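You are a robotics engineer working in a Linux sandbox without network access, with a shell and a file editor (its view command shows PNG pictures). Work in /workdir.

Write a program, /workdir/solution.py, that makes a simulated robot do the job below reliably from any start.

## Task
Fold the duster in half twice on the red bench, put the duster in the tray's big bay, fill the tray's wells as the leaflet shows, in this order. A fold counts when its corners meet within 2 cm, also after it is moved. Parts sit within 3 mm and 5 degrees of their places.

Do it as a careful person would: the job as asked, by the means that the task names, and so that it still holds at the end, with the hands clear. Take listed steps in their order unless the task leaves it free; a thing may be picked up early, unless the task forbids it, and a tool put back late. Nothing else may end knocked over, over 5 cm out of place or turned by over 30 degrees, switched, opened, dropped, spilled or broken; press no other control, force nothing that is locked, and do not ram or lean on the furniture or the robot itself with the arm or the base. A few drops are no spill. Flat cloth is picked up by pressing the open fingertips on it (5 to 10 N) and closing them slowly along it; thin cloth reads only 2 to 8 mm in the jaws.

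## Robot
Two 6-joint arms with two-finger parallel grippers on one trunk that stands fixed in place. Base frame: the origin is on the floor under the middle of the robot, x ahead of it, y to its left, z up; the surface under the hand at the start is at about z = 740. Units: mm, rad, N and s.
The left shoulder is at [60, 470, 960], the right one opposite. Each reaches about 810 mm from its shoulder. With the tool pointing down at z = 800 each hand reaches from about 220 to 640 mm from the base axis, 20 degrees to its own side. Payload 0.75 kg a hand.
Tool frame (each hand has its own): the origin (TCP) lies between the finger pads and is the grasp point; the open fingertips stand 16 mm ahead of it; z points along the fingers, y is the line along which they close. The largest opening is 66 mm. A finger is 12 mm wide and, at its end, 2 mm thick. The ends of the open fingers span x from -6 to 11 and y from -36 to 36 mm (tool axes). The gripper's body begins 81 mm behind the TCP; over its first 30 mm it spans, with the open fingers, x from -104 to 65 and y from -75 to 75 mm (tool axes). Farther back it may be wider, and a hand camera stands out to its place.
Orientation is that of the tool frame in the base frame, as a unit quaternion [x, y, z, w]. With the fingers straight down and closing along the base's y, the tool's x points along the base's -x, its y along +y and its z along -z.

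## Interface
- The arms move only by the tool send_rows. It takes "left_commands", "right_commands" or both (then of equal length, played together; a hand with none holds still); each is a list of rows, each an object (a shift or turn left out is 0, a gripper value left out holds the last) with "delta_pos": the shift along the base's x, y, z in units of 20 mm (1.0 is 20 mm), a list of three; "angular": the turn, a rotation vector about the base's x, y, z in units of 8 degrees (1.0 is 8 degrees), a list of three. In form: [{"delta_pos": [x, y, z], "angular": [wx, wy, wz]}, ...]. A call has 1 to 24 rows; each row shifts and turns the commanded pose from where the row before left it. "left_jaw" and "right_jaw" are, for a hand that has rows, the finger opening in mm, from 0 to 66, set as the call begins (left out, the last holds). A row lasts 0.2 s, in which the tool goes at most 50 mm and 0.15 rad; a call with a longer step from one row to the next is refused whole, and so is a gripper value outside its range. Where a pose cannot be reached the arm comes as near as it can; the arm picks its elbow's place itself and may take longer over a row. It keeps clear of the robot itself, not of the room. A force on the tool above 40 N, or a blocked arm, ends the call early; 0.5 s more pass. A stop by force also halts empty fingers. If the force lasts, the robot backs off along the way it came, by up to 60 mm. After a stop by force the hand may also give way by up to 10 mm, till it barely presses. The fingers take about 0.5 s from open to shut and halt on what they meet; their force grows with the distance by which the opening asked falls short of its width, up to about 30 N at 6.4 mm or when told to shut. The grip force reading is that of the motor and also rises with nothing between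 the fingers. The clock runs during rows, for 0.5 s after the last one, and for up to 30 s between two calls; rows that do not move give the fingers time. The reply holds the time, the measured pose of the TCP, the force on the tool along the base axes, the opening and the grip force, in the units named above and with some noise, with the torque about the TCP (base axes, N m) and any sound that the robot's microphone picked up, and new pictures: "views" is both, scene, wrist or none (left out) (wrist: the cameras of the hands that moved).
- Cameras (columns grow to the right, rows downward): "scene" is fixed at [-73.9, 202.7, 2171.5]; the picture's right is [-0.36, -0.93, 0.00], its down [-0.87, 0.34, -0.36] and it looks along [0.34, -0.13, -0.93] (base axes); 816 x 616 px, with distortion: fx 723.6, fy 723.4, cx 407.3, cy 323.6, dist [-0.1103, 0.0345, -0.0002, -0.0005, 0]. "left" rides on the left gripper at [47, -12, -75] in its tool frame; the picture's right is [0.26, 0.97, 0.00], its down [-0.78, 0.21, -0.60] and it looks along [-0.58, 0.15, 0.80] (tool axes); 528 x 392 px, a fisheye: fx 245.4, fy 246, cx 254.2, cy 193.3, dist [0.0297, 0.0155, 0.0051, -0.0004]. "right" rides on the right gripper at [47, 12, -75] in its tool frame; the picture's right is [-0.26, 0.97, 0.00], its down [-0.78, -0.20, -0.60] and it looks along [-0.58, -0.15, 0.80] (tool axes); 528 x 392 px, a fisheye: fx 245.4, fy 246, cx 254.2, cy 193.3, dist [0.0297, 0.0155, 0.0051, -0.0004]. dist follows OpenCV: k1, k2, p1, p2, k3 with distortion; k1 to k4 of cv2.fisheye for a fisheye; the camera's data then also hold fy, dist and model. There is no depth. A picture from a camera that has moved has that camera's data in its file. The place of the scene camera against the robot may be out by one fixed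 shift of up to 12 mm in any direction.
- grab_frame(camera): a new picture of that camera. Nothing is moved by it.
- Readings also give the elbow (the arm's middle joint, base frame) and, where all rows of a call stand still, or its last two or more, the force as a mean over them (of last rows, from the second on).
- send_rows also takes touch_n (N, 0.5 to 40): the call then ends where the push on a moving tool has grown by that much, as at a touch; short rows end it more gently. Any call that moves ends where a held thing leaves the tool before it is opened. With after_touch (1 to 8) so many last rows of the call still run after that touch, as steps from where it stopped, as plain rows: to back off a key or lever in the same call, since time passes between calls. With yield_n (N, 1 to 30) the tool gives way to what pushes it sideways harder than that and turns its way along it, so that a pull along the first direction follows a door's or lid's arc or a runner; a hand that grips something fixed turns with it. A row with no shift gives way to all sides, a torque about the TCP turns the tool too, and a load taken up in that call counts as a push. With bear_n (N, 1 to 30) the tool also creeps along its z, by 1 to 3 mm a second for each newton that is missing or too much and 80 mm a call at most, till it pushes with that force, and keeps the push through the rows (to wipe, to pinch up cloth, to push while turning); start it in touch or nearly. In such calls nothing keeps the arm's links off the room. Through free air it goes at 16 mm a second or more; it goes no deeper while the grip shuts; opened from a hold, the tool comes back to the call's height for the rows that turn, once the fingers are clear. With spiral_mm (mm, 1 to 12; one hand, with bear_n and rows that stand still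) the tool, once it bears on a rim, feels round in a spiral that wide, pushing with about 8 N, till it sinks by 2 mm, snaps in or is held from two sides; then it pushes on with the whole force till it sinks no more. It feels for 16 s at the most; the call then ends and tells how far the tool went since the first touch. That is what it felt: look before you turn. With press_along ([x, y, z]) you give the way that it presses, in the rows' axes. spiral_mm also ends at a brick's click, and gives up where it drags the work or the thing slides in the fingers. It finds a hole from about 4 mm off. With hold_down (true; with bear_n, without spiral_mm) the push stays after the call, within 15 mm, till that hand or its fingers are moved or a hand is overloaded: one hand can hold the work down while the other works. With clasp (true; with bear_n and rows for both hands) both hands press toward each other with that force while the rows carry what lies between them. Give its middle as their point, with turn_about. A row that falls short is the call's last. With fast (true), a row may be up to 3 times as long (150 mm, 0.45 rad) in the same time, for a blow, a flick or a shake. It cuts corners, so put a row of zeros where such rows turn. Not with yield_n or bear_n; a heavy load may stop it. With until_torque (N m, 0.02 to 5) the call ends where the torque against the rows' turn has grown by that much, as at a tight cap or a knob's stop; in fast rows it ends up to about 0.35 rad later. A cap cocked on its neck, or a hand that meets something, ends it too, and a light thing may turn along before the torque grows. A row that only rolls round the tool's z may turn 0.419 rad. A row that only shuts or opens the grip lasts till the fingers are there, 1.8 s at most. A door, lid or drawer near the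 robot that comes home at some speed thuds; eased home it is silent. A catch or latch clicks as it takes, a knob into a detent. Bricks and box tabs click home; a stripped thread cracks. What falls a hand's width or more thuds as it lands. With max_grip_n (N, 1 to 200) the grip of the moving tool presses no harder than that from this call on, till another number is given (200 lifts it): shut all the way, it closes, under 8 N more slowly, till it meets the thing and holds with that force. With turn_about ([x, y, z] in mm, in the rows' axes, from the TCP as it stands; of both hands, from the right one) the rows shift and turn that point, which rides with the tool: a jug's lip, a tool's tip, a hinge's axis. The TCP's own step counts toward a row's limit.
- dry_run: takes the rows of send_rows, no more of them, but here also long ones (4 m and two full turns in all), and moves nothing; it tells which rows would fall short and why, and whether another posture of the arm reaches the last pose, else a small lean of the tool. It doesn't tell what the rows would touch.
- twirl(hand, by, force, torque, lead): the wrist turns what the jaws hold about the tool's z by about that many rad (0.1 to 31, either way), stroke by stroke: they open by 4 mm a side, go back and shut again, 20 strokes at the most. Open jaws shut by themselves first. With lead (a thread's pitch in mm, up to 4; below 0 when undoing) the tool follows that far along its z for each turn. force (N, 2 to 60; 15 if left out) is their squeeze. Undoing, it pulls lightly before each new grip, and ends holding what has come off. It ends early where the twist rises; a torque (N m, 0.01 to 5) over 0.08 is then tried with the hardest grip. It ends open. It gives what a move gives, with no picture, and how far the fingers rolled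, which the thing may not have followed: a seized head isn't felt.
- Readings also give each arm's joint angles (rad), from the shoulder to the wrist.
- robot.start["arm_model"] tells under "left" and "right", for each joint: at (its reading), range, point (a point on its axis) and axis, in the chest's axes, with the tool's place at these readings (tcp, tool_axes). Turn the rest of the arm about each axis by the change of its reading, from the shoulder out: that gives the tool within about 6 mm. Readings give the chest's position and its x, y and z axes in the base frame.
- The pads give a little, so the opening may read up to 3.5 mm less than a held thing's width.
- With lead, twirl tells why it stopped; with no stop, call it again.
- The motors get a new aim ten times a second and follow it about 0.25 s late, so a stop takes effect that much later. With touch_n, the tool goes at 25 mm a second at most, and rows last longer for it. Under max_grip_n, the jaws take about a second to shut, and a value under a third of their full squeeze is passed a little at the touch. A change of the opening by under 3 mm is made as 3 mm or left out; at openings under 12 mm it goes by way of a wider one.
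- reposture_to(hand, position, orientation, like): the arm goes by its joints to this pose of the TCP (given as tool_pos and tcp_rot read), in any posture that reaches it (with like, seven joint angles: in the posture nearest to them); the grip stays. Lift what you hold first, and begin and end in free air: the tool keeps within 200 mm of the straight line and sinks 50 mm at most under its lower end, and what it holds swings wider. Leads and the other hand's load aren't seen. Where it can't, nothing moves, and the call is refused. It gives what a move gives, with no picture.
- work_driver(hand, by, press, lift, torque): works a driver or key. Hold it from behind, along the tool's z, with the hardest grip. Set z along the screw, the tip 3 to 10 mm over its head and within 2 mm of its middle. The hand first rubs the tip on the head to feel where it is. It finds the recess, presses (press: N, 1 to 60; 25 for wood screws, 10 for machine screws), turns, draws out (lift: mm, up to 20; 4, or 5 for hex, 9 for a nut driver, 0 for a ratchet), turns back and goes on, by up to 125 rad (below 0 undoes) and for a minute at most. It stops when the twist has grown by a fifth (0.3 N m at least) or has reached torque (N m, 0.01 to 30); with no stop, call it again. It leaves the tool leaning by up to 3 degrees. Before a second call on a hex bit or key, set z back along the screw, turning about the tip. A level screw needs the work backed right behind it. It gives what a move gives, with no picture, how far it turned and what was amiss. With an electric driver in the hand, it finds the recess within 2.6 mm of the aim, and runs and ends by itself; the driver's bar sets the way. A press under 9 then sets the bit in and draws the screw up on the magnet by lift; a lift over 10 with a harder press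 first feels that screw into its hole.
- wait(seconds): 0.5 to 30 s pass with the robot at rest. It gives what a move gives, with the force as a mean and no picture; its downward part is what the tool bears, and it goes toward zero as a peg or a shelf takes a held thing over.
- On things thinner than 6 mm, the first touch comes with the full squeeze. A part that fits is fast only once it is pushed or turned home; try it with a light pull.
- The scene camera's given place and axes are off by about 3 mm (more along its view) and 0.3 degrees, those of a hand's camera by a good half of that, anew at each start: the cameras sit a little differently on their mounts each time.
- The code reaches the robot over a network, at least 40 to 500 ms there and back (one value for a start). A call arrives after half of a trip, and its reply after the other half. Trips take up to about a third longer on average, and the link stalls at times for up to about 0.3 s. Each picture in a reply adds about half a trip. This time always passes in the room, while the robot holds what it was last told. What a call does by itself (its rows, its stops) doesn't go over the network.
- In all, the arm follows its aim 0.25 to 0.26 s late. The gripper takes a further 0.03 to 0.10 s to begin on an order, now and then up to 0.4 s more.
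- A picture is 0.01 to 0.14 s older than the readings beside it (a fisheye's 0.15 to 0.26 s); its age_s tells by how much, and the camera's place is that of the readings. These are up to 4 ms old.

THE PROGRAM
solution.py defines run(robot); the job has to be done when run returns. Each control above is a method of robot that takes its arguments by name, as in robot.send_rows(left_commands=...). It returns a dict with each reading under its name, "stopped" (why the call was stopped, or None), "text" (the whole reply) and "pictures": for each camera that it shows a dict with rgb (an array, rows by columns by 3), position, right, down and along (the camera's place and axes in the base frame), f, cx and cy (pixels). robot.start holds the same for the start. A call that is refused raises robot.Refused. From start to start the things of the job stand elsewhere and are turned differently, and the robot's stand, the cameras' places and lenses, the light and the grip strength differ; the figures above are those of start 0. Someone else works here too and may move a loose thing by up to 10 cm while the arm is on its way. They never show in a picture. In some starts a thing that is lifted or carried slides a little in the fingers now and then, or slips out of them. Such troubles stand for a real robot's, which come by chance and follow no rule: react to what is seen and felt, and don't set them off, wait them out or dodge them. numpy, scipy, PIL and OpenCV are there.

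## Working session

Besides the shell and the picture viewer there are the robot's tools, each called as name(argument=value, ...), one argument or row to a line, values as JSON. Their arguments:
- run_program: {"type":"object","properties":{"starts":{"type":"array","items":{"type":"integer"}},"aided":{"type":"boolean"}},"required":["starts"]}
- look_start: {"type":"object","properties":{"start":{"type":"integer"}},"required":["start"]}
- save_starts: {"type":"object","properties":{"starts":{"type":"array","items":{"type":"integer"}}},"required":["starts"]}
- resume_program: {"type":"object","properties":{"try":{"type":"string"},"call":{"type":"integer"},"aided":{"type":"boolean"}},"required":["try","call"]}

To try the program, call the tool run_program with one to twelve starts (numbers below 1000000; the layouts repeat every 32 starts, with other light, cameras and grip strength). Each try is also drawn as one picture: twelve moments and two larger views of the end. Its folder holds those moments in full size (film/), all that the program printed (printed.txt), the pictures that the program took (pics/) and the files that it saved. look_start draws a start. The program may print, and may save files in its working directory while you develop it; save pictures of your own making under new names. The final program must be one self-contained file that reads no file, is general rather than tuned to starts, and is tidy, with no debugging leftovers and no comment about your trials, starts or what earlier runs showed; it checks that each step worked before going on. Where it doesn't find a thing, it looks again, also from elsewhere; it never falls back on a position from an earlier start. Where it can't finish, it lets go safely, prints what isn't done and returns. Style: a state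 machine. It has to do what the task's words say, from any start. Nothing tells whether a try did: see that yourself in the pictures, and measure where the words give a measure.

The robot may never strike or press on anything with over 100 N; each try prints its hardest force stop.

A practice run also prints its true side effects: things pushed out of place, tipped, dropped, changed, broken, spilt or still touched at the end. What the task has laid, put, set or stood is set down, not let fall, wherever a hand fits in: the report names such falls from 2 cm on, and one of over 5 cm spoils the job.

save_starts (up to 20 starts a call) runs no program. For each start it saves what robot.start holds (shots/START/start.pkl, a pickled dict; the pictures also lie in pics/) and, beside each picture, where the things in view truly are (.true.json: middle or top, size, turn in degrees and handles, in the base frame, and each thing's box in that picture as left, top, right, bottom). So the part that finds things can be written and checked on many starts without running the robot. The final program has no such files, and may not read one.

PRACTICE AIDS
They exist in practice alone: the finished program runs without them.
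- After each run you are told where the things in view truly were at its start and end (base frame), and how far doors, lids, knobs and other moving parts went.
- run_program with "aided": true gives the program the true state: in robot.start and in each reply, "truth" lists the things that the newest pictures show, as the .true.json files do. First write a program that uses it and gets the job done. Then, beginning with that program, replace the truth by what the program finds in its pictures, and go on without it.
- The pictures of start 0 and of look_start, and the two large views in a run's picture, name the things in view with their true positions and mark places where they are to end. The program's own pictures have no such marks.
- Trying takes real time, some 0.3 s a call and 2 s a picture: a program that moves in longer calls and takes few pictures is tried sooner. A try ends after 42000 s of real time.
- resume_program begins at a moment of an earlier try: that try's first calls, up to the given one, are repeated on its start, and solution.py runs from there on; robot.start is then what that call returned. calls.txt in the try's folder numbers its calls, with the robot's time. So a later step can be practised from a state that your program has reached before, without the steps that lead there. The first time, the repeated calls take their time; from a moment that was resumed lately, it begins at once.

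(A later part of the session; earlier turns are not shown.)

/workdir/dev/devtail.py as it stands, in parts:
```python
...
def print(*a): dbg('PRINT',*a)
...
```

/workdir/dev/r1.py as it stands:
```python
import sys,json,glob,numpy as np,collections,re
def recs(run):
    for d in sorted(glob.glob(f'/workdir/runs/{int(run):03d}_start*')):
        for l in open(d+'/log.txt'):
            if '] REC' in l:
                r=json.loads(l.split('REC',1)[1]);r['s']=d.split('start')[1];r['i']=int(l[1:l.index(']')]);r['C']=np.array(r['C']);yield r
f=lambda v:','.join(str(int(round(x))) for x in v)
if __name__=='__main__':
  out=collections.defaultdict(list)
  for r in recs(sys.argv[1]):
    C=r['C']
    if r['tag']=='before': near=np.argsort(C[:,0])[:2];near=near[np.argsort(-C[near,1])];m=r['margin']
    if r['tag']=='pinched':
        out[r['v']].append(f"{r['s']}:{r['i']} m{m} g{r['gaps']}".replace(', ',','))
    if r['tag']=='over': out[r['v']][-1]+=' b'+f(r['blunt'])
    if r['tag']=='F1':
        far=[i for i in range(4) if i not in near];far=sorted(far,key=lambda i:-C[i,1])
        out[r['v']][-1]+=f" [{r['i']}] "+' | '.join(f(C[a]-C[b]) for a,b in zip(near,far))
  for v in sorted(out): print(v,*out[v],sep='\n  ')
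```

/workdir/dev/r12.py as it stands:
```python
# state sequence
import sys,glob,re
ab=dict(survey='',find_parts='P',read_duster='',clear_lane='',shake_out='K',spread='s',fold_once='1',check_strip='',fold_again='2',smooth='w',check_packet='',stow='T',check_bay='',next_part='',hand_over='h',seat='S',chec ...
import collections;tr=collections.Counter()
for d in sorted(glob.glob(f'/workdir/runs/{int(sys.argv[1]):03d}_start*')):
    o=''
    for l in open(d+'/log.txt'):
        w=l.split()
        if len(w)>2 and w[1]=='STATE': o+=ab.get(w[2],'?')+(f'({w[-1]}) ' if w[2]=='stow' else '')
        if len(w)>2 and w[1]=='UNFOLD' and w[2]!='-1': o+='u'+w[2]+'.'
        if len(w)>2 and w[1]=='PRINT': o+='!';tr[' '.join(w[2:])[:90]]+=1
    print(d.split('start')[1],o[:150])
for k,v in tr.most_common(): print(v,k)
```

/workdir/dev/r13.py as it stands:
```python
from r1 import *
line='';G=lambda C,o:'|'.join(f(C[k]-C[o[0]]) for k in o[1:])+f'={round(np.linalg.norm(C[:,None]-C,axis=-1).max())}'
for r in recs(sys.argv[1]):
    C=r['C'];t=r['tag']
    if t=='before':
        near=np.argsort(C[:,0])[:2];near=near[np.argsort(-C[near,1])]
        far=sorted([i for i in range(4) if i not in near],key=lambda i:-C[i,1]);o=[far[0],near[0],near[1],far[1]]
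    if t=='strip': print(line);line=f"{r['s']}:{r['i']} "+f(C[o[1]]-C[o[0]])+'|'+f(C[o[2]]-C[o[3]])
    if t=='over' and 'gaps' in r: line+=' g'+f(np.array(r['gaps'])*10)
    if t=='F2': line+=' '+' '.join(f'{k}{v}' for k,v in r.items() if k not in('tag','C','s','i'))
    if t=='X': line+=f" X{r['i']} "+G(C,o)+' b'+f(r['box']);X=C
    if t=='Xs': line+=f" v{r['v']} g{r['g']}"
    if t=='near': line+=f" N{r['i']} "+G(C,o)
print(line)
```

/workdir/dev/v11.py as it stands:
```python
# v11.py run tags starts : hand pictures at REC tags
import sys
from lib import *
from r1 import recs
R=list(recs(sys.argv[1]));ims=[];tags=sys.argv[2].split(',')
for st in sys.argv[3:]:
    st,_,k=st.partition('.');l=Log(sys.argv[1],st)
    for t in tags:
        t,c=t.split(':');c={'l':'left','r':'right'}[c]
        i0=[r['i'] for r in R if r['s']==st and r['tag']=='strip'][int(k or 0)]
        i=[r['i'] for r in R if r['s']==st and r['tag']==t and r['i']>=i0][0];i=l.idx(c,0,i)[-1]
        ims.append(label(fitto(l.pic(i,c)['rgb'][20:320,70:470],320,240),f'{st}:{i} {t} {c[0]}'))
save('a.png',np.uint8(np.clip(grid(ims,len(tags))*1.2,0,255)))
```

run_program(
  starts=[112,113,114,115,116,117,118,119,120,121,122,123],
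  aided=true,
)

```text
start 112: the program ran to its end; ended at 1305 s after 588 calls; force stops 0; side effects: none; picture: runs/056_start112/film.png
truly, at the start (base frame, mm): duster middle [525.0, 27.0, 756.0], its own corners [[452.0, 119.0, 741.0], [517.0, 39.0, 740.0], [660.0, -94.0, 741.0], [448.0, 34.0, 741.0]], 31% lying open; red bench top [590.0, 0.0, 740.0], turned -90.0 degrees; tray's big bay top [531.0, -305.0, 748.0], turned -90.0 degrees; oil bottle middle [406.0, 319.0, 785.0], turned 51.0 degrees; beeswax tin middle [569.0, 432.0, 758.0], turned -21.0 degrees; soap bottle middle [728.0, 327.0, 785.0], turned -93.0 degrees; black filler stick middle [396.0, 506.0, 768.0], turned 160.0 degrees; red filler stick middle [283.0, 247.0, 768.0], turned 100.0 degrees; cream filler stick middle [327.0, 408.0, 768.0], turned 51.0 degrees; cork rubber middle [520.0, 256.0, 765.0], turned -58.0 degrees; wooden kit tray middle [468.0, -305.0, 756.0], turned -90.0 degrees
truly, at the end (base frame, mm): duster middle [361.0, 2.0, 744.0], its own corners [[340.0, 106.0, 744.0], [337.0, 102.0, 741.0], [295.0, 93.0, 746.0], [310.0, 96.0, 752.0]], 27% lying open; red bench top [590.0, 0.0, 740.0], turned -90.0 degrees; tray's big bay top [531.0, -305.0, 748.0], turned -90.0 degrees; oil bottle middle [406.0, 319.0, 785.0], turned 51.0 degrees; beeswax tin middle [569.0, 432.0, 758.0], turned -21.0 degrees; soap bottle middle [728.0, 327.0, 785.0], turned -93.0 degrees; black filler stick middle [396.0, 506.0, 768.0], turned 160.0 degrees; red filler stick middle [316.0, 518.0, 768.0], turned 100.0 degrees; cream filler stick middle [327.0, 408.0, 768.0], turned 51.0 degrees; cork rubber middle [500.0, 497.0, 765.0], turned 4.0 degrees; wooden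 kit tray middle [468.0, -305.0, 756.0], turned -90.0 degrees

start 113: the program ran to its end; ended at 1407 s after 705 calls; force stops 0; side effects: none; picture: runs/056_start113/film.png
truly, at the start (base frame, mm): duster middle [503.0, -113.0, 754.0], its own corners [[458.0, -2.0, 741.0], [503.0, -95.0, 741.0], [600.0, -249.0, 741.0], [422.0, -106.0, 741.0]], 30% lying open; red bench top [590.0, -150.0, 740.0], turned -90.0 degrees; tray's big bay top [531.0, -455.0, 748.0], turned -90.0 degrees; oil bottle middle [652.0, 97.0, 785.0], turned -73.0 degrees; beeswax tin middle [569.0, 59.0, 758.0], turned 42.0 degrees; soap bottle middle [401.0, 235.0, 785.0], turned 127.0 degrees; black filler stick middle [321.0, 101.0, 768.0], turned -40.0 degrees; red filler stick middle [451.0, 359.0, 768.0], turned 53.0 degrees; cream filler stick middle [537.0, 230.0, 768.0], turned 13.0 degrees; cork rubber middle [293.0, 340.0, 765.0], turned -12.0 degrees; wooden kit tray middle [468.0, -455.0, 756.0], turned -90.0 degrees
truly, at the end (base frame, mm): duster middle [599.0, 50.0, 752.0], its own corners [[586.0, 121.0, 766.0], [585.0, 185.0, 769.0], [528.0, 101.0, 746.0], [581.0, -36.0, 742.0]], 26% lying open; red bench top [590.0, -150.0, 740.0], turned -90.0 degrees; tray's big bay top [531.0, -455.0, 748.0], turned -90.0 degrees; oil bottle middle [660.0, 340.0, 785.0], turned -55.0 degrees; beeswax tin middle [577.0, 339.0, 758.0], turned 68.0 degrees; soap bottle middle [394.0, 421.0, 785.0], turned 148.0 degrees; black filler stick middle [315.0, 440.0, 768.0], turned -6.0 degrees; red filler stick middle [451.0, 359.0, 768.0], turned 53.0 degrees; cream filler stick middle [535.0, 441.0, 768.0], turned -4.0 degrees; cork rubber middle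 [293.0, 340.0, 765.0], turned -12.0 degrees; wooden kit tray middle [468.0, -455.0, 756.0], turned -90.0 degrees

start 114: the program ran to its end; ended at 1418 s after 695 calls; force stops 0; side effects: none; picture: runs/056_start114/film.png
truly, at the start (base frame, mm): duster middle [531.0, -23.0, 756.0], its own corners [[486.0, 87.0, 741.0], [523.0, -11.0, 741.0], [608.0, -186.0, 741.0], [490.0, 13.0, 743.0]], 29% lying open; red bench top [640.0, -50.0, 740.0], turned -90.0 degrees; tray's big bay top [581.0, -355.0, 748.0], turned -90.0 degrees; oil bottle middle [527.0, 276.0, 785.0], turned 114.0 degrees; beeswax tin middle [413.0, 464.0, 758.0], turned -5.0 degrees; soap bottle middle [644.0, 410.0, 785.0], turned -152.0 degrees; black filler stick middle [677.0, 143.0, 768.0], turned -142.0 degrees; red filler stick middle [519.0, 166.0, 768.0], turned -74.0 degrees; cream filler stick middle [758.0, 321.0, 768.0], turned -99.0 degrees; cork rubber middle [412.0, 259.0, 765.0], turned 180.0 degrees; wooden kit tray middle [518.0, -355.0, 756.0], turned -90.0 degrees
truly, at the end (base frame, mm): duster middle [484.0, 40.0, 744.0], its own corners [[632.0, 175.0, 757.0], [343.0, 181.0, 750.0], [332.0, -118.0, 745.0], [630.0, -85.0, 766.0]], 87% lying open; red bench top [640.0, -50.0, 740.0], turned -90.0 degrees; tray's big bay top [581.0, -355.0, 748.0], turned -90.0 degrees; oil bottle middle [526.0, 344.0, 785.0], turned 118.0 degrees; beeswax tin middle [413.0, 464.0, 758.0], turned -5.0 degrees; soap bottle middle [644.0, 410.0, 785.0], turned -152.0 degrees; black filler stick middle [692.0, 481.0, 768.0], turned -129.0 degrees; red filler stick middle [523.0, 462.0, 768.0], turned -4.0 degrees; cream filler stick middle [758.0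, 321.0, 768.0], turned -99.0 degrees; cork rubber middle [343.0, 522.0, 765.0], turned -169.0 degrees; wooden kit tray middle [518.0, -355.0, 756.0], turned -90.0 degrees

start 115: the program ran to its end; ended at 1410 s after 709 calls; force stops 0; side effects: none; picture: runs/056_start115/film.png
truly, at the start (base frame, mm): duster middle [525.0, -107.0, 755.0], its own corners [[499.0, 5.0, 741.0], [537.0, -79.0, 741.0], [556.0, -251.0, 741.0], [450.0, -110.0, 741.0]], 28% lying open; red bench top [590.0, -100.0, 740.0], turned -90.0 degrees; tray's big bay top [531.0, -405.0, 748.0], turned -90.0 degrees; oil bottle middle [423.0, 274.0, 785.0], turned 57.0 degrees; beeswax tin middle [441.0, 82.0, 758.0], turned 17.0 degrees; soap bottle middle [375.0, 424.0, 785.0], turned 87.0 degrees; black filler stick middle [508.0, 115.0, 768.0], turned 85.0 degrees; red filler stick middle [316.0, 266.0, 768.0], turned 120.0 degrees; cream filler stick middle [306.0, 213.0, 768.0], turned 142.0 degrees; cork rubber middle [613.0, 219.0, 765.0], turned -145.0 degrees; wooden kit tray middle [468.0, -405.0, 756.0], turned -90.0 degrees
truly, at the end (base frame, mm): duster middle [488.0, 46.0, 744.0], its own corners [[323.0, -91.0, 746.0], [554.0, -97.0, 748.0], [592.0, 187.0, 759.0], [395.0, 179.0, 763.0]], 72% lying open; red bench top [590.0, -100.0, 740.0], turned -90.0 degrees; tray's big bay top [531.0, -405.0, 748.0], turned -90.0 degrees; oil bottle middle [416.0, 339.0, 785.0], turned 67.0 degrees; beeswax tin middle [499.0, 360.0, 758.0], turned -47.0 degrees; soap bottle middle [375.0, 424.0, 785.0], turned 87.0 degrees; black filler stick middle [501.0, 458.0, 768.0], turned 88.0 degrees; red filler stick middle [316.0, 479.0, 768.0],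 turned 180.0 degrees; cream filler stick middle [297.0, 380.0, 768.0], turned 159.0 degrees; cork rubber middle [582.0, 458.0, 765.0], turned -91.0 degrees; wooden kit tray middle [468.0, -405.0, 756.0], turned -90.0 degrees

start 116: the program ran to its end; ended at 1428 s after 714 calls; force stops 0; side effects: none; picture: runs/056_start116/film.png
truly, at the start (base frame, mm): duster middle [462.0, 29.0, 756.0], its own corners [[459.0, 164.0, 741.0], [483.0, 65.0, 741.0], [529.0, -130.0, 741.0], [409.0, 46.0, 741.0]], 31% lying open; red bench top [590.0, 0.0, 740.0], turned -90.0 degrees; tray's big bay top [531.0, -305.0, 748.0], turned -90.0 degrees; oil bottle middle [299.0, 344.0, 785.0], turned -74.0 degrees; beeswax tin middle [331.0, 259.0, 758.0], turned -4.0 degrees; soap bottle middle [385.0, 165.0, 785.0], turned -54.0 degrees; black filler stick middle [532.0, 403.0, 768.0], turned -118.0 degrees; red filler stick middle [600.0, 329.0, 768.0], turned 14.0 degrees; cream filler stick middle [674.0, 453.0, 768.0], turned 167.0 degrees; cork rubber middle [563.0, 500.0, 765.0], turned 77.0 degrees; wooden kit tray middle [468.0, -305.0, 756.0], turned -90.0 degrees
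truly, at the end (base frame, mm): duster middle [341.0, 16.0, 745.0], its own corners [[257.0, 68.0, 743.0], [282.0, 99.0, 754.0], [259.0, 90.0, 744.0], [265.0, 94.0, 747.0]], 26% lying open; red bench top [590.0, 0.0, 740.0], turned -90.0 degrees; tray's big bay top [531.0, -305.0, 748.0], turned -90.0 degrees; oil bottle middle [299.0, 344.0, 785.0], turned -74.0 degrees; beeswax tin middle [374.0, 380.0, 758.0], turned -70.0 degrees; soap bottle middle [453.0, 338.0, 785.0], turned -33.0 degrees; black filler stick middle [532.0, 403.0, 768.0], turned -118.0 degrees; red filler stick middle [600.0, 329.0, 768.0], turned 14.0 degrees; cream filler stick middle [674.0, 453.0, 768.0], turned 167.0 degrees; cork rubber middle [563.0, 500.0, 765.0], turned 77.0 degrees; wooden kit tray middle [468.0, -305.0, 756.0], turned -90.0 degrees

start 117: the program ran to its end; ended at 1493 s after 702 calls; force stops 0; side effects: none; picture: runs/056_start117/film.png
truly, at the start (base frame, mm): duster middle [623.0, -59.0, 757.0], its own corners [[571.0, 30.0, 741.0], [616.0, -45.0, 741.0], [713.0, -195.0, 741.0], [572.0, -4.0, 768.0]], 25% lying open; red bench top [640.0, -50.0, 740.0], turned -90.0 degrees; tray's big bay top [581.0, -355.0, 748.0], turned -90.0 degrees; oil bottle middle [707.0, 234.0, 785.0], turned 40.0 degrees; beeswax tin middle [457.0, 79.0, 758.0], turned 98.0 degrees; soap bottle middle [686.0, 149.0, 785.0], turned 84.0 degrees; black filler stick middle [498.0, 291.0, 768.0], turned -166.0 degrees; red filler stick middle [344.0, 390.0, 768.0], turned -56.0 degrees; cream filler stick middle [428.0, 244.0, 768.0], turned 144.0 degrees; cork rubber middle [359.0, 288.0, 765.0], turned 159.0 degrees; wooden kit tray middle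 [518.0, -355.0, 756.0], turned -90.0 degrees
truly, at the end (base frame, mm): duster middle [357.0, 57.0, 746.0], its own corners [[322.0, 144.0, 741.0], [348.0, 154.0, 741.0], [351.0, 155.0, 741.0], [348.0, 171.0, 752.0]], 24% lying open; red bench top [640.0, -50.0, 740.0], turned -90.0 degrees; tray's big bay top [581.0, -355.0, 748.0], turned -90.0 degrees; oil bottle middle [707.0, 234.0, 785.0], turned 40.0 degrees; beeswax tin middle [508.0, 341.0, 758.0], turned 121.0 degrees; soap bottle middle [686.0, 343.0, 785.0], turned 62.0 degrees; black filler stick middle [504.0, 463.0, 768.0], turned 180.0 degrees; red filler stick middle [344.0, 390.0, 768.0], turned -56.0 degrees; cream filler stick middle [424.0, 402.0, 768.0], turned 168.0 degrees; cork rubber middle [342.0, 484.0, 765.0], turned -176.0 degrees; wooden kit tray middle [518.0, -355.0, 756.0], turned -90.0 degrees

start 118: the program ran to its end; ended at 1465 s after 702 calls; force stops 0; side effects: none; picture: runs/056_start118/film.png
truly, at the start (base frame, mm): duster middle [506.0, 67.0, 755.0], its own corners [[482.0, 208.0, 742.0], [515.0, 98.0, 741.0], [614.0, -60.0, 741.0], [429.0, 93.0, 741.0]], 28% lying open; red bench top [590.0, 50.0, 740.0], turned -90.0 degrees; tray's big bay top [531.0, -255.0, 748.0], turned -90.0 degrees; oil bottle middle [442.0, 487.0, 785.0], turned 83.0 degrees; beeswax tin middle [616.0, 336.0, 758.0], turned 38.0 degrees; soap bottle middle [311.0, 432.0, 785.0], turned 178.0 degrees; black filler stick middle [522.0, 355.0, 768.0], turned 7.0 degrees; red filler stick middle [478.0, 411.0, 768.0], turned -10.0 degrees; cream filler stick middle [396.0, 343.0, 768.0], turned 170.0 degrees; cork rubber middle [633.0, 427.0, 765.0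], turned 68.0 degrees; wooden kit tray middle [468.0, -255.0, 756.0], turned -90.0 degrees
truly, at the end (base frame, mm): duster middle [479.0, 42.0, 744.0], its own corners [[332.0, -113.0, 741.0], [335.0, 198.0, 746.0], [637.0, 183.0, 741.0], [570.0, -97.0, 744.0]], 86% lying open; red bench top [590.0, 50.0, 740.0], turned -90.0 degrees; tray's big bay top [531.0, -255.0, 748.0], turned -90.0 degrees; oil bottle middle [442.0, 487.0, 785.0], turned 83.0 degrees; beeswax tin middle [616.0, 336.0, 758.0], turned 38.0 degrees; soap bottle middle [311.0, 432.0, 785.0], turned 178.0 degrees; black filler stick middle [522.0, 355.0, 768.0], turned 7.0 degrees; red filler stick middle [478.0, 411.0, 768.0], turned -10.0 degrees; cream filler stick middle [396.0, 343.0, 768.0], turned 170.0 degrees; cork rubber middle [633.0, 427.0, 765.0], turned 68.0 degrees; wooden kit tray middle [468.0, -255.0, 756.0], turned -90.0 degrees

start 119: the program ran to its end; ended at 1463 s after 772 calls; force stops 0; side effects: none; picture: runs/056_start119/film.png
truly, at the start (base frame, mm): duster middle [586.0, 29.0, 756.0], its own corners [[571.0, 133.0, 741.0], [582.0, 24.0, 740.0], [630.0, -106.0, 768.0], [572.0, 85.0, 772.0]], 20% lying open; red bench top [640.0, 0.0, 740.0], turned -90.0 degrees; tray's big bay top [581.0, -305.0, 748.0], turned -90.0 degrees; oil bottle middle [738.0, 367.0, 785.0], turned 39.0 degrees; beeswax tin middle [543.0, 181.0, 758.0], turned 79.0 degrees; soap bottle middle [437.0, 346.0, 785.0], turned 47.0 degrees; black filler stick middle [637.0, 511.0, 768.0], turned -52.0 degrees; red filler stick middle [370.0, 215.0, 768.0], turned -142.0 degrees; cream filler stick middle [438.0, 462.0, 768.0], turned -127.0 degrees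; cork rubber middle [643.0, 275.0, 765.0], turned -116.0 degrees; wooden kit tray middle [518.0, -305.0, 756.0], turned -90.0 degrees
truly, at the end (base frame, mm): duster middle [573.0, 38.0, 755.0], its own corners [[634.0, 85.0, 742.0], [540.0, -31.0, 752.0], [551.0, 96.0, 771.0], [598.0, 195.0, 743.0]], 24% lying open; red bench top [640.0, 0.0, 740.0], turned -90.0 degrees; tray's big bay top [581.0, -305.0, 748.0], turned -90.0 degrees; oil bottle middle [738.0, 367.0, 785.0], turned 39.0 degrees; beeswax tin middle [543.0, 343.0, 758.0], turned 94.0 degrees; soap bottle middle [437.0, 346.0, 785.0], turned 47.0 degrees; black filler stick middle [637.0, 511.0, 768.0], turned -52.0 degrees; red filler stick middle [360.0, 501.0, 768.0], turned -86.0 degrees; cream filler stick middle [438.0, 462.0, 768.0], turned -127.0 degrees; cork rubber middle [644.0, 425.0, 765.0], turned -134.0 degrees; wooden kit tray middle [518.0, -305.0, 756.0], turned -90.0 degrees

start 120: the program ran to its end; ended at 1380 s after 599 calls; force stops 0; side effects: none; picture: runs/056_start120/film.png
truly, at the start (base frame, mm): duster middle [451.0, 9.0, 758.0], its own corners [[377.0, 108.0, 741.0], [442.0, 40.0, 741.0], [514.0, -133.0, 741.0], [383.0, 34.0, 747.0]], 27% lying open; red bench top [590.0, 0.0, 740.0], turned -90.0 degrees; tray's big bay top [531.0, -305.0, 748.0], turned -90.0 degrees; oil bottle middle [587.0, 505.0, 785.0], turned 15.0 degrees; beeswax tin middle [322.0, 267.0, 758.0], turned 168.0 degrees; soap bottle middle [384.0, 448.0, 785.0], turned -89.0 degrees; black filler stick middle [712.0, 379.0, 768.0], turned 149.0 degrees; red filler stick middle [492.0, 252.0, 768.0], turned 163.0 degrees; cream filler stick middle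 [612.0, 178.0, 768.0], turned 69.0 degrees; cork rubber middle [630.0, 272.0, 765.0], turned 65.0 degrees; wooden kit tray middle [468.0, -305.0, 756.0], turned -90.0 degrees
truly, at the end (base frame, mm): duster middle [419.0, 9.0, 743.0], its own corners [[323.0, 74.0, 743.0], [326.0, 82.0, 742.0], [321.0, 75.0, 752.0], [484.0, -41.0, 749.0]], 26% lying open; red bench top [590.0, 0.0, 740.0], turned -90.0 degrees; tray's big bay top [531.0, -305.0, 748.0], turned -90.0 degrees; oil bottle middle [587.0, 505.0, 785.0], turned 15.0 degrees; beeswax tin middle [320.0, 334.0, 758.0], turned 140.0 degrees; soap bottle middle [384.0, 448.0, 785.0], turned -89.0 degrees; black filler stick middle [712.0, 379.0, 768.0], turned 149.0 degrees; red filler stick middle [502.0, 452.0, 768.0], turned 180.0 degrees; cream filler stick middle [584.0, 410.0, 768.0], turned 85.0 degrees; cork rubber middle [659.0, 452.0, 765.0], turned 9.0 degrees; wooden kit tray middle [468.0, -305.0, 756.0], turned -90.0 degrees

start 121: the program ran to its end; ended at 1223 s after 613 calls; force stops 2, the hardest at 49 N; side effects: none; picture: runs/056_start121/film.png
truly, at the start (base frame, mm): duster middle [524.0, -48.0, 755.0], its own corners [[461.0, 49.0, 741.0], [498.0, -48.0, 741.0], [620.0, -175.0, 741.0], [464.0, -51.0, 741.0]], 30% lying open; red bench top [590.0, -50.0, 740.0], turned -90.0 degrees; tray's big bay top [531.0, -355.0, 748.0], turned -90.0 degrees; oil bottle middle [612.0, 221.0, 785.0], turned 102.0 degrees; beeswax tin middle [609.0, 147.0, 758.0], turned 151.0 degrees; soap bottle middle [309.0, 380.0, 785.0], turned -26.0 degrees; black filler stick middle [465.0, 317.0, 768.0], turned 86.0 degrees; red filler stick middle [301.0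, 273.0, 768.0], turned 154.0 degrees; cream filler stick middle [383.0, 248.0, 768.0], turned -86.0 degrees; cork rubber middle [550.0, 378.0, 765.0], turned 25.0 degrees; wooden kit tray middle [468.0, -355.0, 756.0], turned -90.0 degrees
truly, at the end (base frame, mm): duster middle [561.0, -344.0, 759.0], its own corners [[569.0, -231.0, 779.0], [550.0, -248.0, 749.0], [546.0, -257.0, 749.0], [586.0, -241.0, 775.0]], 18% lying open; red bench top [590.0, -50.0, 740.0], turned -90.0 degrees; tray's big bay top [531.0, -355.0, 748.0], turned -90.0 degrees; oil bottle middle [636.0, 321.0, 785.0], turned 107.0 degrees; beeswax tin middle [638.0, 403.0, 758.0], turned 153.0 degrees; soap bottle middle [309.0, 380.0, 785.0], turned -26.0 degrees; black filler stick middle [465.0, 317.0, 768.0], turned 86.0 degrees; red filler stick middle [314.0, 460.0, 768.0], turned 137.0 degrees; cream filler stick middle [396.0, 502.0, 768.0], turned -85.0 degrees; cork rubber middle [550.0, 378.0, 765.0], turned 25.0 degrees; wooden kit tray middle [468.0, -355.0, 756.0], turned -90.0 degrees

start 122: the program ran to its end; ended at 1375 s after 591 calls; force stops 0; side effects: none; picture: runs/056_start122/film.png
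truly, at the start (base frame, mm): duster middle [457.0, 16.0, 755.0], its own corners [[454.0, 121.0, 741.0], [462.0, 9.0, 741.0], [518.0, -121.0, 744.0], [423.0, 57.0, 741.0]], 24% lying open; red bench top [590.0, 0.0, 740.0], turned -90.0 degrees; tray's big bay top [531.0, -305.0, 748.0], turned -90.0 degrees; oil bottle middle [310.0, 277.0, 785.0], turned -172.0 degrees; beeswax tin middle [637.0, 426.0, 758.0], turned -25.0 degrees; soap bottle middle [734.0, 330.0, 785.0], turned 58.0 degrees; black filler stick middle [449.0, 508.0, 768.0], turned 47.0 degrees; red filler stick middle [385.0, 264.0, 768.0], turned -122.0 degrees; cream filler stick middle [551.0, 263.0, 768.0], turned -63.0 degrees; cork rubber middle [392.0, 422.0, 765.0], turned -34.0 degrees; wooden kit tray middle [468.0, -305.0, 756.0], turned -90.0 degrees
truly, at the end (base frame, mm): duster middle [492.0, 42.0, 742.0], its own corners [[570.0, 198.0, 742.0], [584.0, -93.0, 762.0], [346.0, -119.0, 746.0], [342.0, 192.0, 744.0]], 85% lying open; red bench top [590.0, 0.0, 740.0], turned -90.0 degrees; tray's big bay top [531.0, -305.0, 748.0], turned -90.0 degrees; oil bottle middle [314.0, 341.0, 785.0], turned -159.0 degrees; beeswax tin middle [637.0, 426.0, 758.0], turned -25.0 degrees; soap bottle middle [734.0, 330.0, 785.0], turned 58.0 degrees; black filler stick middle [449.0, 508.0, 768.0], turned 47.0 degrees; red filler stick middle [354.0, 520.0, 768.0], turned -82.0 degrees; cream filler stick middle [561.0, 461.0, 768.0], turned -2.0 degrees; cork rubber middle [392.0, 422.0, 765.0], turned -34.0 degrees; wooden kit tray middle [468.0, -305.0, 756.0], turned -90.0 degrees

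start 123: the program ran to its end; ended at 1479 s after 615 calls; force stops 1, the hardest at 40 N; side effects: none; picture: runs/056_start123/film.png
truly, at the start (base frame, mm): duster middle [450.0, -40.0, 755.0], its own corners [[356.0, 73.0, 775.0], [451.0, -32.0, 740.0], [603.0, -102.0, 741.0], [399.0, -21.0, 756.0]], 25% lying open; red bench top [590.0, -100.0, 740.0], turned -90.0 degrees; tray's big bay top [531.0, -405.0, 748.0], turned -90.0 degrees; oil bottle middle [364.0, 323.0, 785.0], turned -81.0 degrees; beeswax tin middle [374.0, 41.0, 758.0], turned 26.0 degrees; soap bottle middle [534.0, 156.0, 785.0], turned 173.0 degrees; black filler stick middle [461.0, 370.0, 768.0], turned -38.0 degrees; red filler stick middle [526.0, 255.0, 768.0], turned -63.0 degrees; cream filler stick middle [584.0, 162.0, 768.0], turned -159.0 degrees; cork rubber middle [564.0, 342.0, 765.0], turned -63.0 degrees; wooden kit tray middle [468.0, -405.0, 756.0], turned -90.0 degrees
truly, at the end (base frame, mm): duster middle [480.0, 43.0, 743.0], its own corners [[318.0, -105.0, 746.0], [347.0, 204.0, 753.0], [585.0, 170.0, 757.0], [563.0, -90.0, 753.0]], 85% lying open; red bench top [590.0, -100.0, 740.0], turned -90.0 degrees; tray's big bay top [531.0, -405.0, 748.0], turned -90.0 degrees; oil bottle middle [364.0, 323.0, 785.0], turned -81.0 degrees; beeswax tin middle [641.0, 117.0, 765.0], turned -155.0 degrees; soap bottle middle [654.0, 339.0, 785.0], turned -170.0 degrees; black filler stick middle [461.0, 370.0, 768.0], turned -38.0 degrees; red filler stick middle [537.0, 459.0, 768.0], turned -1.0 degrees; cream filler stick middle [616.0, 458.0, 768.0], turned -41.0 degrees; cork rubber middle [564.0, 342.0, 765.0], turned -63.0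 degrees; wooden kit tray middle [468.0, -405.0, 756.0], turned -90.0 degrees
```

```bash
cd /workdir/dev; sed -i "s/^    if t=='Xs'.*/    if t=='Y': line+=f\" Y h{r['h']} g{r['gap']} \"+G(C,o[:1]+o[3:])\n&/" r13.py; python3 r13.py 056; python3 r12.py 056
```

```text
112:182 8,0,6|-21,20,1 g23,34 u1 X249 9,0,1|-19,1,10|-41,-54,6=74 b165,179 Y h6 g0 -37,-52,5=71
112:340 -10,-6,0|9,-3,-1 g88,31 u1
112:512 3,0,3|0,9,0 g47,81 u1 X576 2,3,4|-17,-16,15|-39,-28,10=52 b166,177 Y h1 g12 -42,-9,5=47
113:250 12,-3,2|-6,10,-2 g25,28 u1
113:368 11,20,-3|13,28,5
114:214 7,-2,4|-1,1,1
114:416 9,4,-2|-3,-3,2 g24,20 u1 X478 2,4,1|2,22,1|-4,16,0=22 b168,170 Y h1 g0 -8,25,0=26
115:349 16,10,3|-19,25,18 g23,23 u1 X405 11,12,1|-25,-16,0|-8,-17,20=46 b166,182 Y h1 g0 -11,-31,18=49
115:549 28,-45,26|1,-3,-4 g59,89 u1
116:167 10,3,6|-9,10,3 g24,22 u0 X217 4,3,1|-11,21,2|-5,18,10=24 b168,175 Y h6 g0 -14,21,11=28
116:330 3,-21,4|-2,7,-3 g26,24 u0 X385 1,-21,0|11,4,16|4,-6,2=31 b161,173 Y h6 g0 -5,-1,4=36
116:501 2,-5,3|-4,-2,-2 g22,24 u1 X559 2,-6,5|20,-1,17|4,-10,26=28 b160,163 Y h1 g12 -6,16,2=33
116:650 1,0,1|16,-5,7 g19,24 u0 X706 -3,-2,0|12,-2,10|-11,-38,-1=44 b169,172 Y h1 g0 -8,-26,-4=41
117:231 14,4,3|-4,9,3 g20,20 u1 X292 5,6,0|-18,-12,0|-3,-7,7=29 b164,177 Y h6 g0 -9,-4,6=30
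117:404 -9,-3,-5|6,3,3 g19,87 u1 X466 -16,-1,-4|22,-5,3|3,-18,7=39 b154,163 Y h1 g12 -10,-3,17=24 v1 g2.2 N505 -5,2,0|-30,-2,-18|-30,-2,-19=36
117:603 13,-12,14|-1,7,5 g26,22 u1 X670 3,-5,10|23,-24,27|-26,-24,-1=56 b147,171 Y h1 g12 -28,-9,0=40
118:126 9,-2,0|-1,3,0 g25,21 u0 X176 5,-1,1|3,20,4|7,4,14=21 b159,169 Y h1 g0 13,15,12=23 v1 g2.1 N210 6,2,0|9,19,6|15,13,17=26
118:322 11,5,6|5,16,-1
118:386 6,-3,0|-3,3,7 g38,27 u1 X445 4,1,1|3,23,5|-7,4,11=24 b165,169 Y h1 g0 -10,1,10=24 v1 g1.9 N480 6,1,0|10,15,14|-6,1,11=23
119:259 -5,-2,8|-3,0,3 g22,22 u1
119:383 -5,-4,-4|9,3,-1 g19,34 u1
119:541 2,6,5|-12,-9,2 g75,66 u1 X606 12,4,5|17,0,15|2,-193,6=197 b157,176 Y h6 g12 2,-192,6=197
120:230 14,-4,-4|-21,12,0 g18,21 u1 X288 14,12,-2|-16,-3,-2|-4,-56,4=71 b170,182 Y h6 g12 -3,-55,3=69
120:384 12,-1,-5|-7,5,-8 g84,21 u0 X441 5,9,-2|-12,-18,7|153,-128,14=202 b167,170 Y h6 g12 152,-129,14=203
120:535 9,5,-2|-14,7,-9 g80,31 u0 X590 4,8,-2|-3,3,6|160,-113,12=200 b162,164 Y h1 g0 161,-115,6=200
121:205 13,1,7|-3,6,0 g22,27 u0 X255 6,3,0|-1,8,3|7,0,19=20 b158,162 Y h6 g12 0,6,16=17 v1 g4.1 N290 5,4,0|-2,9,4|1,4,17=17
121:517 1,0,19|13,2,1 g21,20 u1 X577 7,3,0|29,-18,17|-4,-20,13=38 b158,170 Y h1 g0 2,-11,16=33 v1 g2.0 N612 -17,10,4|-36,-7,-26|-40,-16,-26=50
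122:183 11,2,3|-2,7,0 g22,19 u1
122:347 15,5,1|3,11,24 g24,22 u1 X407 6,3,1|1,23,0|1,10,17=23 b164,174 Y h1 g0 -4,15,17=26 v1 g3.8 N442 4,5,1|-6,28,0|-6,15,20=29
123:300 8,1,10|6,1,0 g79,31 u0 X359 9,6,4|3,7,5|34,-116,2=127 b162,170 Y h6 g0 35,-120,2=127 v1 g2.6 N395 11,7,2|3,4,7|32,-112,-1=121
123:480 19,3,1|-5,0,-2 g22,24 u1
112 PsK!sK12wT(520) K12wsKs12wT(1263) !
113 PsKs12wsK12!sss12ssK!sK!sK!sKsK!
114 PsK12!sssKs!ss12wT(895) K!sK!sK!sK!sK!sK!
115 PsKsKsK12wT(717) K!sK!sK12w!sKsK!
116 PsK12wT(379) Ks12wT(726) Ks12w!T(1088) K12wT(1404) !
117 PsK12wT(546) K!sK12wT(954) K!sK12wT(1411) !!
118 PsK12wT(332) K!sK12!s12wT(874) K!sKss1!sK!
119 PsK!ssK12wsK12wsK!sKs12wT(1080) Ks!s!s!s!K!
120 PsKs12wT(616) K12wT(984) K12wT(1346) !
121 PsK12wT(420) K!sKsK!sKs12wT(1131) !
122 PsK12wsKss12wT(877) KsK!sK1s!
123 PsK!sKsK12wT(826) K12wsK!sK!sK!
12 Not done: the duster is not folded and in the big bay; the beeswax tin is not in its well;
8 shake_out: the left hand can't get at the duster's corner
7 shake_out: the right hand does not hold the duster
5 shake_out: the right hand can't get at the duster's corner
4 spread: the duster's edge is not where it should be
2 fold_again: the hands can't get at the duster's edges
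2 smooth: the hands have no room to smooth the duster
1 fold_again: the left hand does not hold the duster
1 shake_out: the duster could not be lifted
1 spread: the right hand does not hold the duster
1 stow: the right hand does not hold the duster
1 shake_out: the duster trails no corner
1 fold_once: the duster's trailing hem did not lie flat
1 shake_out: the duster could not be moved: stopped in row 2 (right hand): the force on the 
```

```bash
cd /workdir/dev; cat > r15.py <<'E'
from r1 import *
for r in recs(sys.argv[1]):
    C=r['C'];t=r['tag']
    if t=='before':
        near=np.argsort(C[:,0])[:2];near=near[np.argsort(-C[near,1])];stage=1
        far=sorted([i for i in range(4) if i not in near],key=lambda i:-C[i,1]);o=[far[0],near[0],near[1],far[1]];d={}
    C=C[o];r['C']=C
    if t=='strip': stage=2
    d[t+str(stage)]=r
    if t=='F2':
        O,A,D=d['over2'],d['again2'],d['down22'];tip=np.array(D['tips'][0])
        print(f"{r['s']}:{r['i']} u{r.get('u')} e1",f((O['ends']-O['C'][0])[:2]),'e2',f((A['ends']-A['C'][0])[:2]),'tip',f(tip-A['C'][0]),'Amove',f((C[0]-A['C'][0])[:2]),'->',f(C[2]-C[0]),f(C[3]-C[0]))
E
python3 r15.py 056; python3 v11.py 056 over:l,again:l,laid:l,W0:l,W1:l 112.0 115.0 117.0 120.0 120.1
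```

```text
112:221 u1 e1 5,2 e2 5,2 tip 39,-32,10 Amove 38,14 -> -46,-29,-4 -27,-58,-1
112:381 u1 e1 -1,2 e2 2,0 tip 38,-34,14 Amove 33,12 -> 1,-33,32 -52,-119,2
112:551 u1 e1 9,6 e2 2,1 tip 36,-35,17 Amove 21,18 -> -3,-12,19 -16,-25,19
113:279 u1 e1 0,-2 e2 0,0 tip 35,-31,11 Amove 35,6 -> -10,-8,22 -26,-29,27
114:453 u1 e1 -2,4 e2 -1,2 tip 36,-28,6 Amove 4,24 -> 5,8,15 6,-1,13
115:379 u1 e1 9,4 e2 5,2 tip 45,-23,10 Amove 0,8 -> -22,-15,0 6,-22,20
115:587 u1 e1 6,1 e2 4,0 tip 43,-30,13 Amove 41,15 -> -62,-57,5 -44,-43,14
116:191 u0 e1 9,5 e2 3,1 tip 40,-29,14 Amove -1,0 -> -1,-43,18 18,-40,4
116:360 u0 e1 11,4 e2 2,2 tip 40,-29,16 Amove 1,0 -> -2,-26,22 15,-45,23
116:535 u1 e1 3,3 e2 3,3 tip 40,-25,10 Amove 18,5 -> -7,-10,17 -12,-13,20
116:682 u0 e1 10,13 e2 6,9 tip 40,-27,6 Amove 1,13 -> 19,-12,11 -3,-25,-1
117:265 u1 e1 6,-3 e2 5,-3 tip 43,-33,15 Amove -1,5 -> -17,-13,1 2,-8,10
117:440 u1 e1 1,-2 e2 -2,-5 tip 34,-38,7 Amove 10,9 -> 4,-24,20 -12,-41,8
117:641 u1 e1 7,-2 e2 8,-2 tip 44,-35,15 Amove 16,14 -> 6,-26,40 -31,-44,-5
118:151 u0 e1 2,4 e2 3,4 tip 40,-28,11 Amove 0,2 -> 1,1,14 23,-22,25
118:420 u1 e1 1,4 e2 4,2 tip 40,-31,10 Amove 1,6 -> 7,12,12 5,3,17
119:293 u1 e1 5,1 e2 4,0 tip 40,-32,12 Amove 29,1 -> 8,-25,22 -37,-28,8
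119:416 u1 e1 5,0 e2 2,-3 tip 38,-36,9 Amove 35,20 -> -37,-33,5 -23,-52,9
119:580 u1 e1 11,12 e2 10,7 tip 46,-25,11 Amove 19,24 -> -23,-56,10 17,-188,6
120:262 u1 e1 -7,6 e2 -6,6 tip 27,-30,10 Amove 10,8 -> -22,-23,-2 -7,-68,8
120:416 u0 e1 -6,7 e2 -6,6 tip 28,-26,5 Amove -1,0 -> -9,-13,12 153,-129,12
120:565 u0 e1 -3,12 e2 -2,10 tip 33,-21,5 Amove 1,1 -> -5,-11,12 161,-118,12
121:230 u0 e1 1,-1 e2 0,-2 tip 36,-35,15 Amove -1,-1 -> 4,-4,26 22,-45,20
121:552 u1 e1 8,8 e2 1,0 tip 35,-33,11 Amove 32,32 -> 16,-50,28 -18,-46,12
122:219 u1 e1 4,1 e2 4,-1 tip 40,-32,16 Amove 41,20 -> -25,-16,33 -38,-35,14
122:381 u1 e1 4,2 e2 5,0 tip 44,-29,7 Amove 2,14 -> 3,23,0 2,-8,17
123:333 u0 e1 8,0 e2 8,0 tip 41,-32,7 Amove 8,12 -> 9,-69,3 41,-120,1
123:519 u1 e1 34,12 e2 17,3 tip 72,-21,13 Amove 7,12 -> 49,4,24 44,-21,24
```

View /workdir/tmp/a.png

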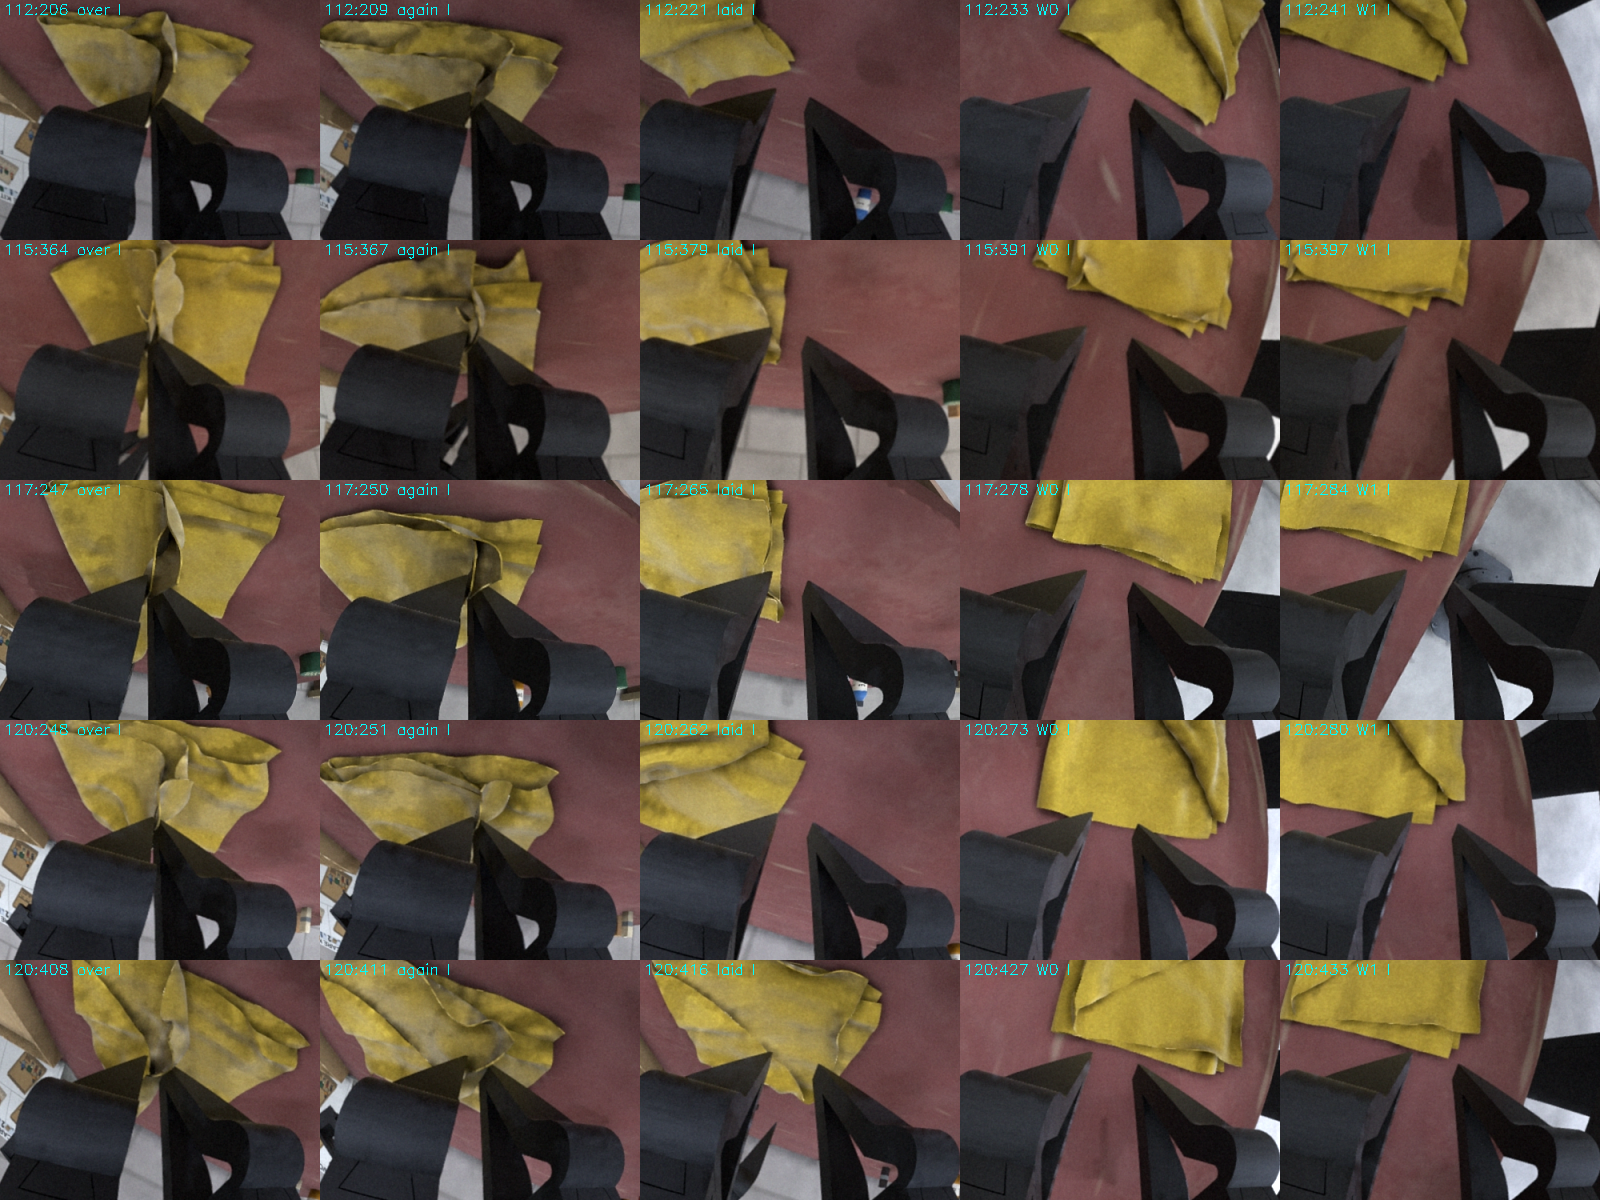

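```bash
cd /workdir/dev; for v in 2 3 4 5 6 7; do echo "v$v: $(grep -h '^def ' src_v$v/4[35]*.py | sed 's/def //; s/(.*//' | tr '\n' ' ' | grep -o 'shake_out.*')"; done; ls -l --time-style=+%H:%M /workdir/runs/056_start1*/log.txt | awk '{printf "%s ",$6}'; echo; for r in $(seq 24 54); do d=$(ls -d /workdir/runs/0${r}_start* 2>/dev/null| head -1); [ -n "$d" ] && echo "$r n=$(ls -d /workdir/runs/0${r}_start* | wc -l) $(date -r $d/log.txt +%d.%H:%M) $(grep -h '^def fold\|^def hang' $d/solution.py | sed 's/def //; s/(.*//' | tr '\n' ' ')"; done
```

```text
v2: shake_out fold_once pinch_rim fold_again stow 
v3: shake_out lay_double fold_once scoop fold_again stow 
v4: shake_out fold_once scoop fold_again draw_near stow 
v5: shake_out take_hem fold_once scoop fold_again draw_near stow 
v6: shake_out hem_poses fold fold_once fold_again smooth stow 
v7: shake_out hem_poses drop_hem fold_once fold_again smooth stow 
07:15 07:28 07:31 07:33 07:32 07:28 07:31 07:37 07:18 07:16 07:28 07:33 
24 n=1 03.08:35 fold 
25 n=1 03.08:38 fold 
26 n=1 03.08:44 fold 
27 n=1 03.08:47 fold 
28 n=1 03.08:51 fold 
29 n=1 03.09:01 fold fold2 
30 n=1 03.09:09 fold fold2 
31 n=1 03.09:18 fold fold2 
32 n=1 03.09:28 fold 
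33 n=1 03.09:42 fold 
34 n=1 03.09:51 fold fold2 
35 n=1 03.10:01 fold 
36 n=1 03.10:12 fold fold1 fold2 
37 n=1 03.10:18 fold_once fold_again 
38 n=1 03.10:42 fold_once fold_again 
39 n=1 03.10:51 fold_once fold_again 
40 n=8 03.11:34 fold_once fold_again 
41 n=1 03.11:48 fold_once fold_again 
42 n=1 03.11:55 fold_once fold_again 
43 n=1 03.12:00 fold_once fold_again 
44 n=1 03.12:25 fold_once fold_again 
45 n=1 03.12:31 fold_once fold_again 
46 n=1 03.12:42 fold_once fold_again 
47 n=1 03.12:47 fold_once fold_again 
48 n=10 03.13:46 fold_once fold_again 
49 n=1 03.16:56 fold_once fold_again fold1 
50 n=10 03.21:14 fold_once fold_again 
51 n=12 03.23:26 fold_once fold_again 
52 n=10 04.01:29 fold fold_once fold_again 
53 n=12 04.02:28 fold_once fold_again 
54 n=12 04.03:37 fold_once fold_again 
```

```bash
cd /workdir/dev; sed -n '/^def lay_double/,/^def scoop/p' src_v3/45_fold.py | grep -v "dbg\|keep" | cut -c1-150; sed -n '/^def fold_again/,/^def stow/p' src_v3/45_fold.py | grep -v "dbg\|keep"| head -30; for d in /workdir/runs/048_start*; do echo "${d##*start} $(grep -A400 'STATE fold_once' $d/log.txt | grep 'TRUTH.*\[\[' | sed 's/.*\]\] //; s/  */ /g' | head -4 | tr '\n' ';')"; done; ls -l --time-style=+%H:%M /workdir/runs/04[1-7]_start*/{solution.py,log.txt} | awk '{printf "%s ",$6}'; for r in 41 42 43 44 45 46 47; do tail -1 /workdir/runs/0${r}_start*/calls.txt | cut -c1-40; done
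```

```text
def lay_double(hold):
    """Lift the duster by its new crease, so that it hangs double, and lay it down. Each half is
    trailed over the bench in turn, which takes the curl out of its corners."""
    front, y, length = hold.site.front, hold.site.lane, DUSTER / 2 - 8
    hold.lift(length, front + 190, y)
    hold.go(*(hold.at(front + ahead, y, height) for ahead, height in ((160, 130), (90, 85), (-5, 55))), speed=80)
    end = max(305, front + 16) + length
    hold.draw_on(length, y, (front + 5, 110), (front + 70, 60), (end - 20, 30), (end, 7))
    release(hold.rig, hold.rig.arms)


def fold_once(rig, site, corners):
    """Fold the spread duster, taking it by the middles of two edges."""
    inward = unit(corners[rig.right].point - corners[rig.left].point)
    edges = {arm: Edge(corner.point + corner.ways[0] * DUSTER / 2, inward * arm.side)
             for arm, corner in corners.items()}
    pinch(rig, find_edges(rig, site, edges, plan_edges(site, edges, 16, 10)[1]), EDGE_GAP)
    check_holding(rig.arms)
    lay_double(Hold(rig, site))


def scoop(rig, poses, edges):
def fold_again(rig, site, outline, corners):
    """Fold the once folded duster, taking it by the middles of its open edge and its crease."""
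    near = np.array([corners[arm].point for arm in rig.arms])
    way = unit(near[0] - near[1])
    inward = np.cross(way, UP)
    crease = outline.crossing(near.mean(0) + inward * DUSTER / 2, -inward, 30)
    edges = {rig.left: Edge(near.mean(0), inward), rig.right: Edge(crease, -inward)}
    choices = {arm: pinch_poses(arm, site, edge.point + edge.inward * (SCOOP_BITE - SCOOP_GAP / 2), heading(way),
                                SCOOP_GAP, facing(-way * arm.side, 1.5, 25 * DEG)) for arm, edge in edges.items()}
    scoop(rig, find_edges(rig, site, edges, best_pair(choices)[1]), edges)
    check_holding(rig.arms)
    lay_double(Hold(rig, site))


def stow(rig, site, corner):
33 0.08 [15. 22.] ;0.40 [11. 25.] ;0.48 [ 2. 15.] ;0.49 [ 3. 15.] ;
34 0.12 [14. 22.] ;0.43 [18. 25.] ;0.48 [11. 11.] ;0.49 [11. 6.] ;
35 0.85 [] ;0.09 [16. 11.] ;0.37 [11. 5.] ;0.49 [8. 8.] ;
41 
43 0.11 [15. 23.] ;0.40 [ 9. 10.] ;0.48 [ 8. 14.] ;0.50 [ 9. 13.] ;
46 0.09 [16. 31.] ;0.39 [15. 24.] ;0.48 [12. 14.] ;0.50 [13. 12.] ;
49 0.11 [26. 34.] ;0.44 [26. 42.] ;0.51 [18. 26.] ;0.52 [18. 25.] ;
50 0.10 [26. 31.] ;0.42 [19. 9.] ;0.47 [11. 14.] ;0.49 [10. 14.] ;
53 0.09 [ 4. 16.] ;0.42 [5. 7.] ;0.48 [ 5. 12.] ;0.50 [ 5. 11.] ;
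54 0.09 [20. 25.] ;0.39 [57. 11.] ;0.38 [39.] ;0.25 [] ;
11:48 11:46 11:55 11:50 12:00 11:56 12:25 12:01 12:31 12:26 12:42 12:33 12:47 12:43 252 512.6 s grab_frame
283 585.1 s grab_frame
257 514.0 s grab_frame
386 786.6 s grab_frame
420 853.0 s grab_frame
405 796.1 s send_rows
414 849.5 s grab_frame
```

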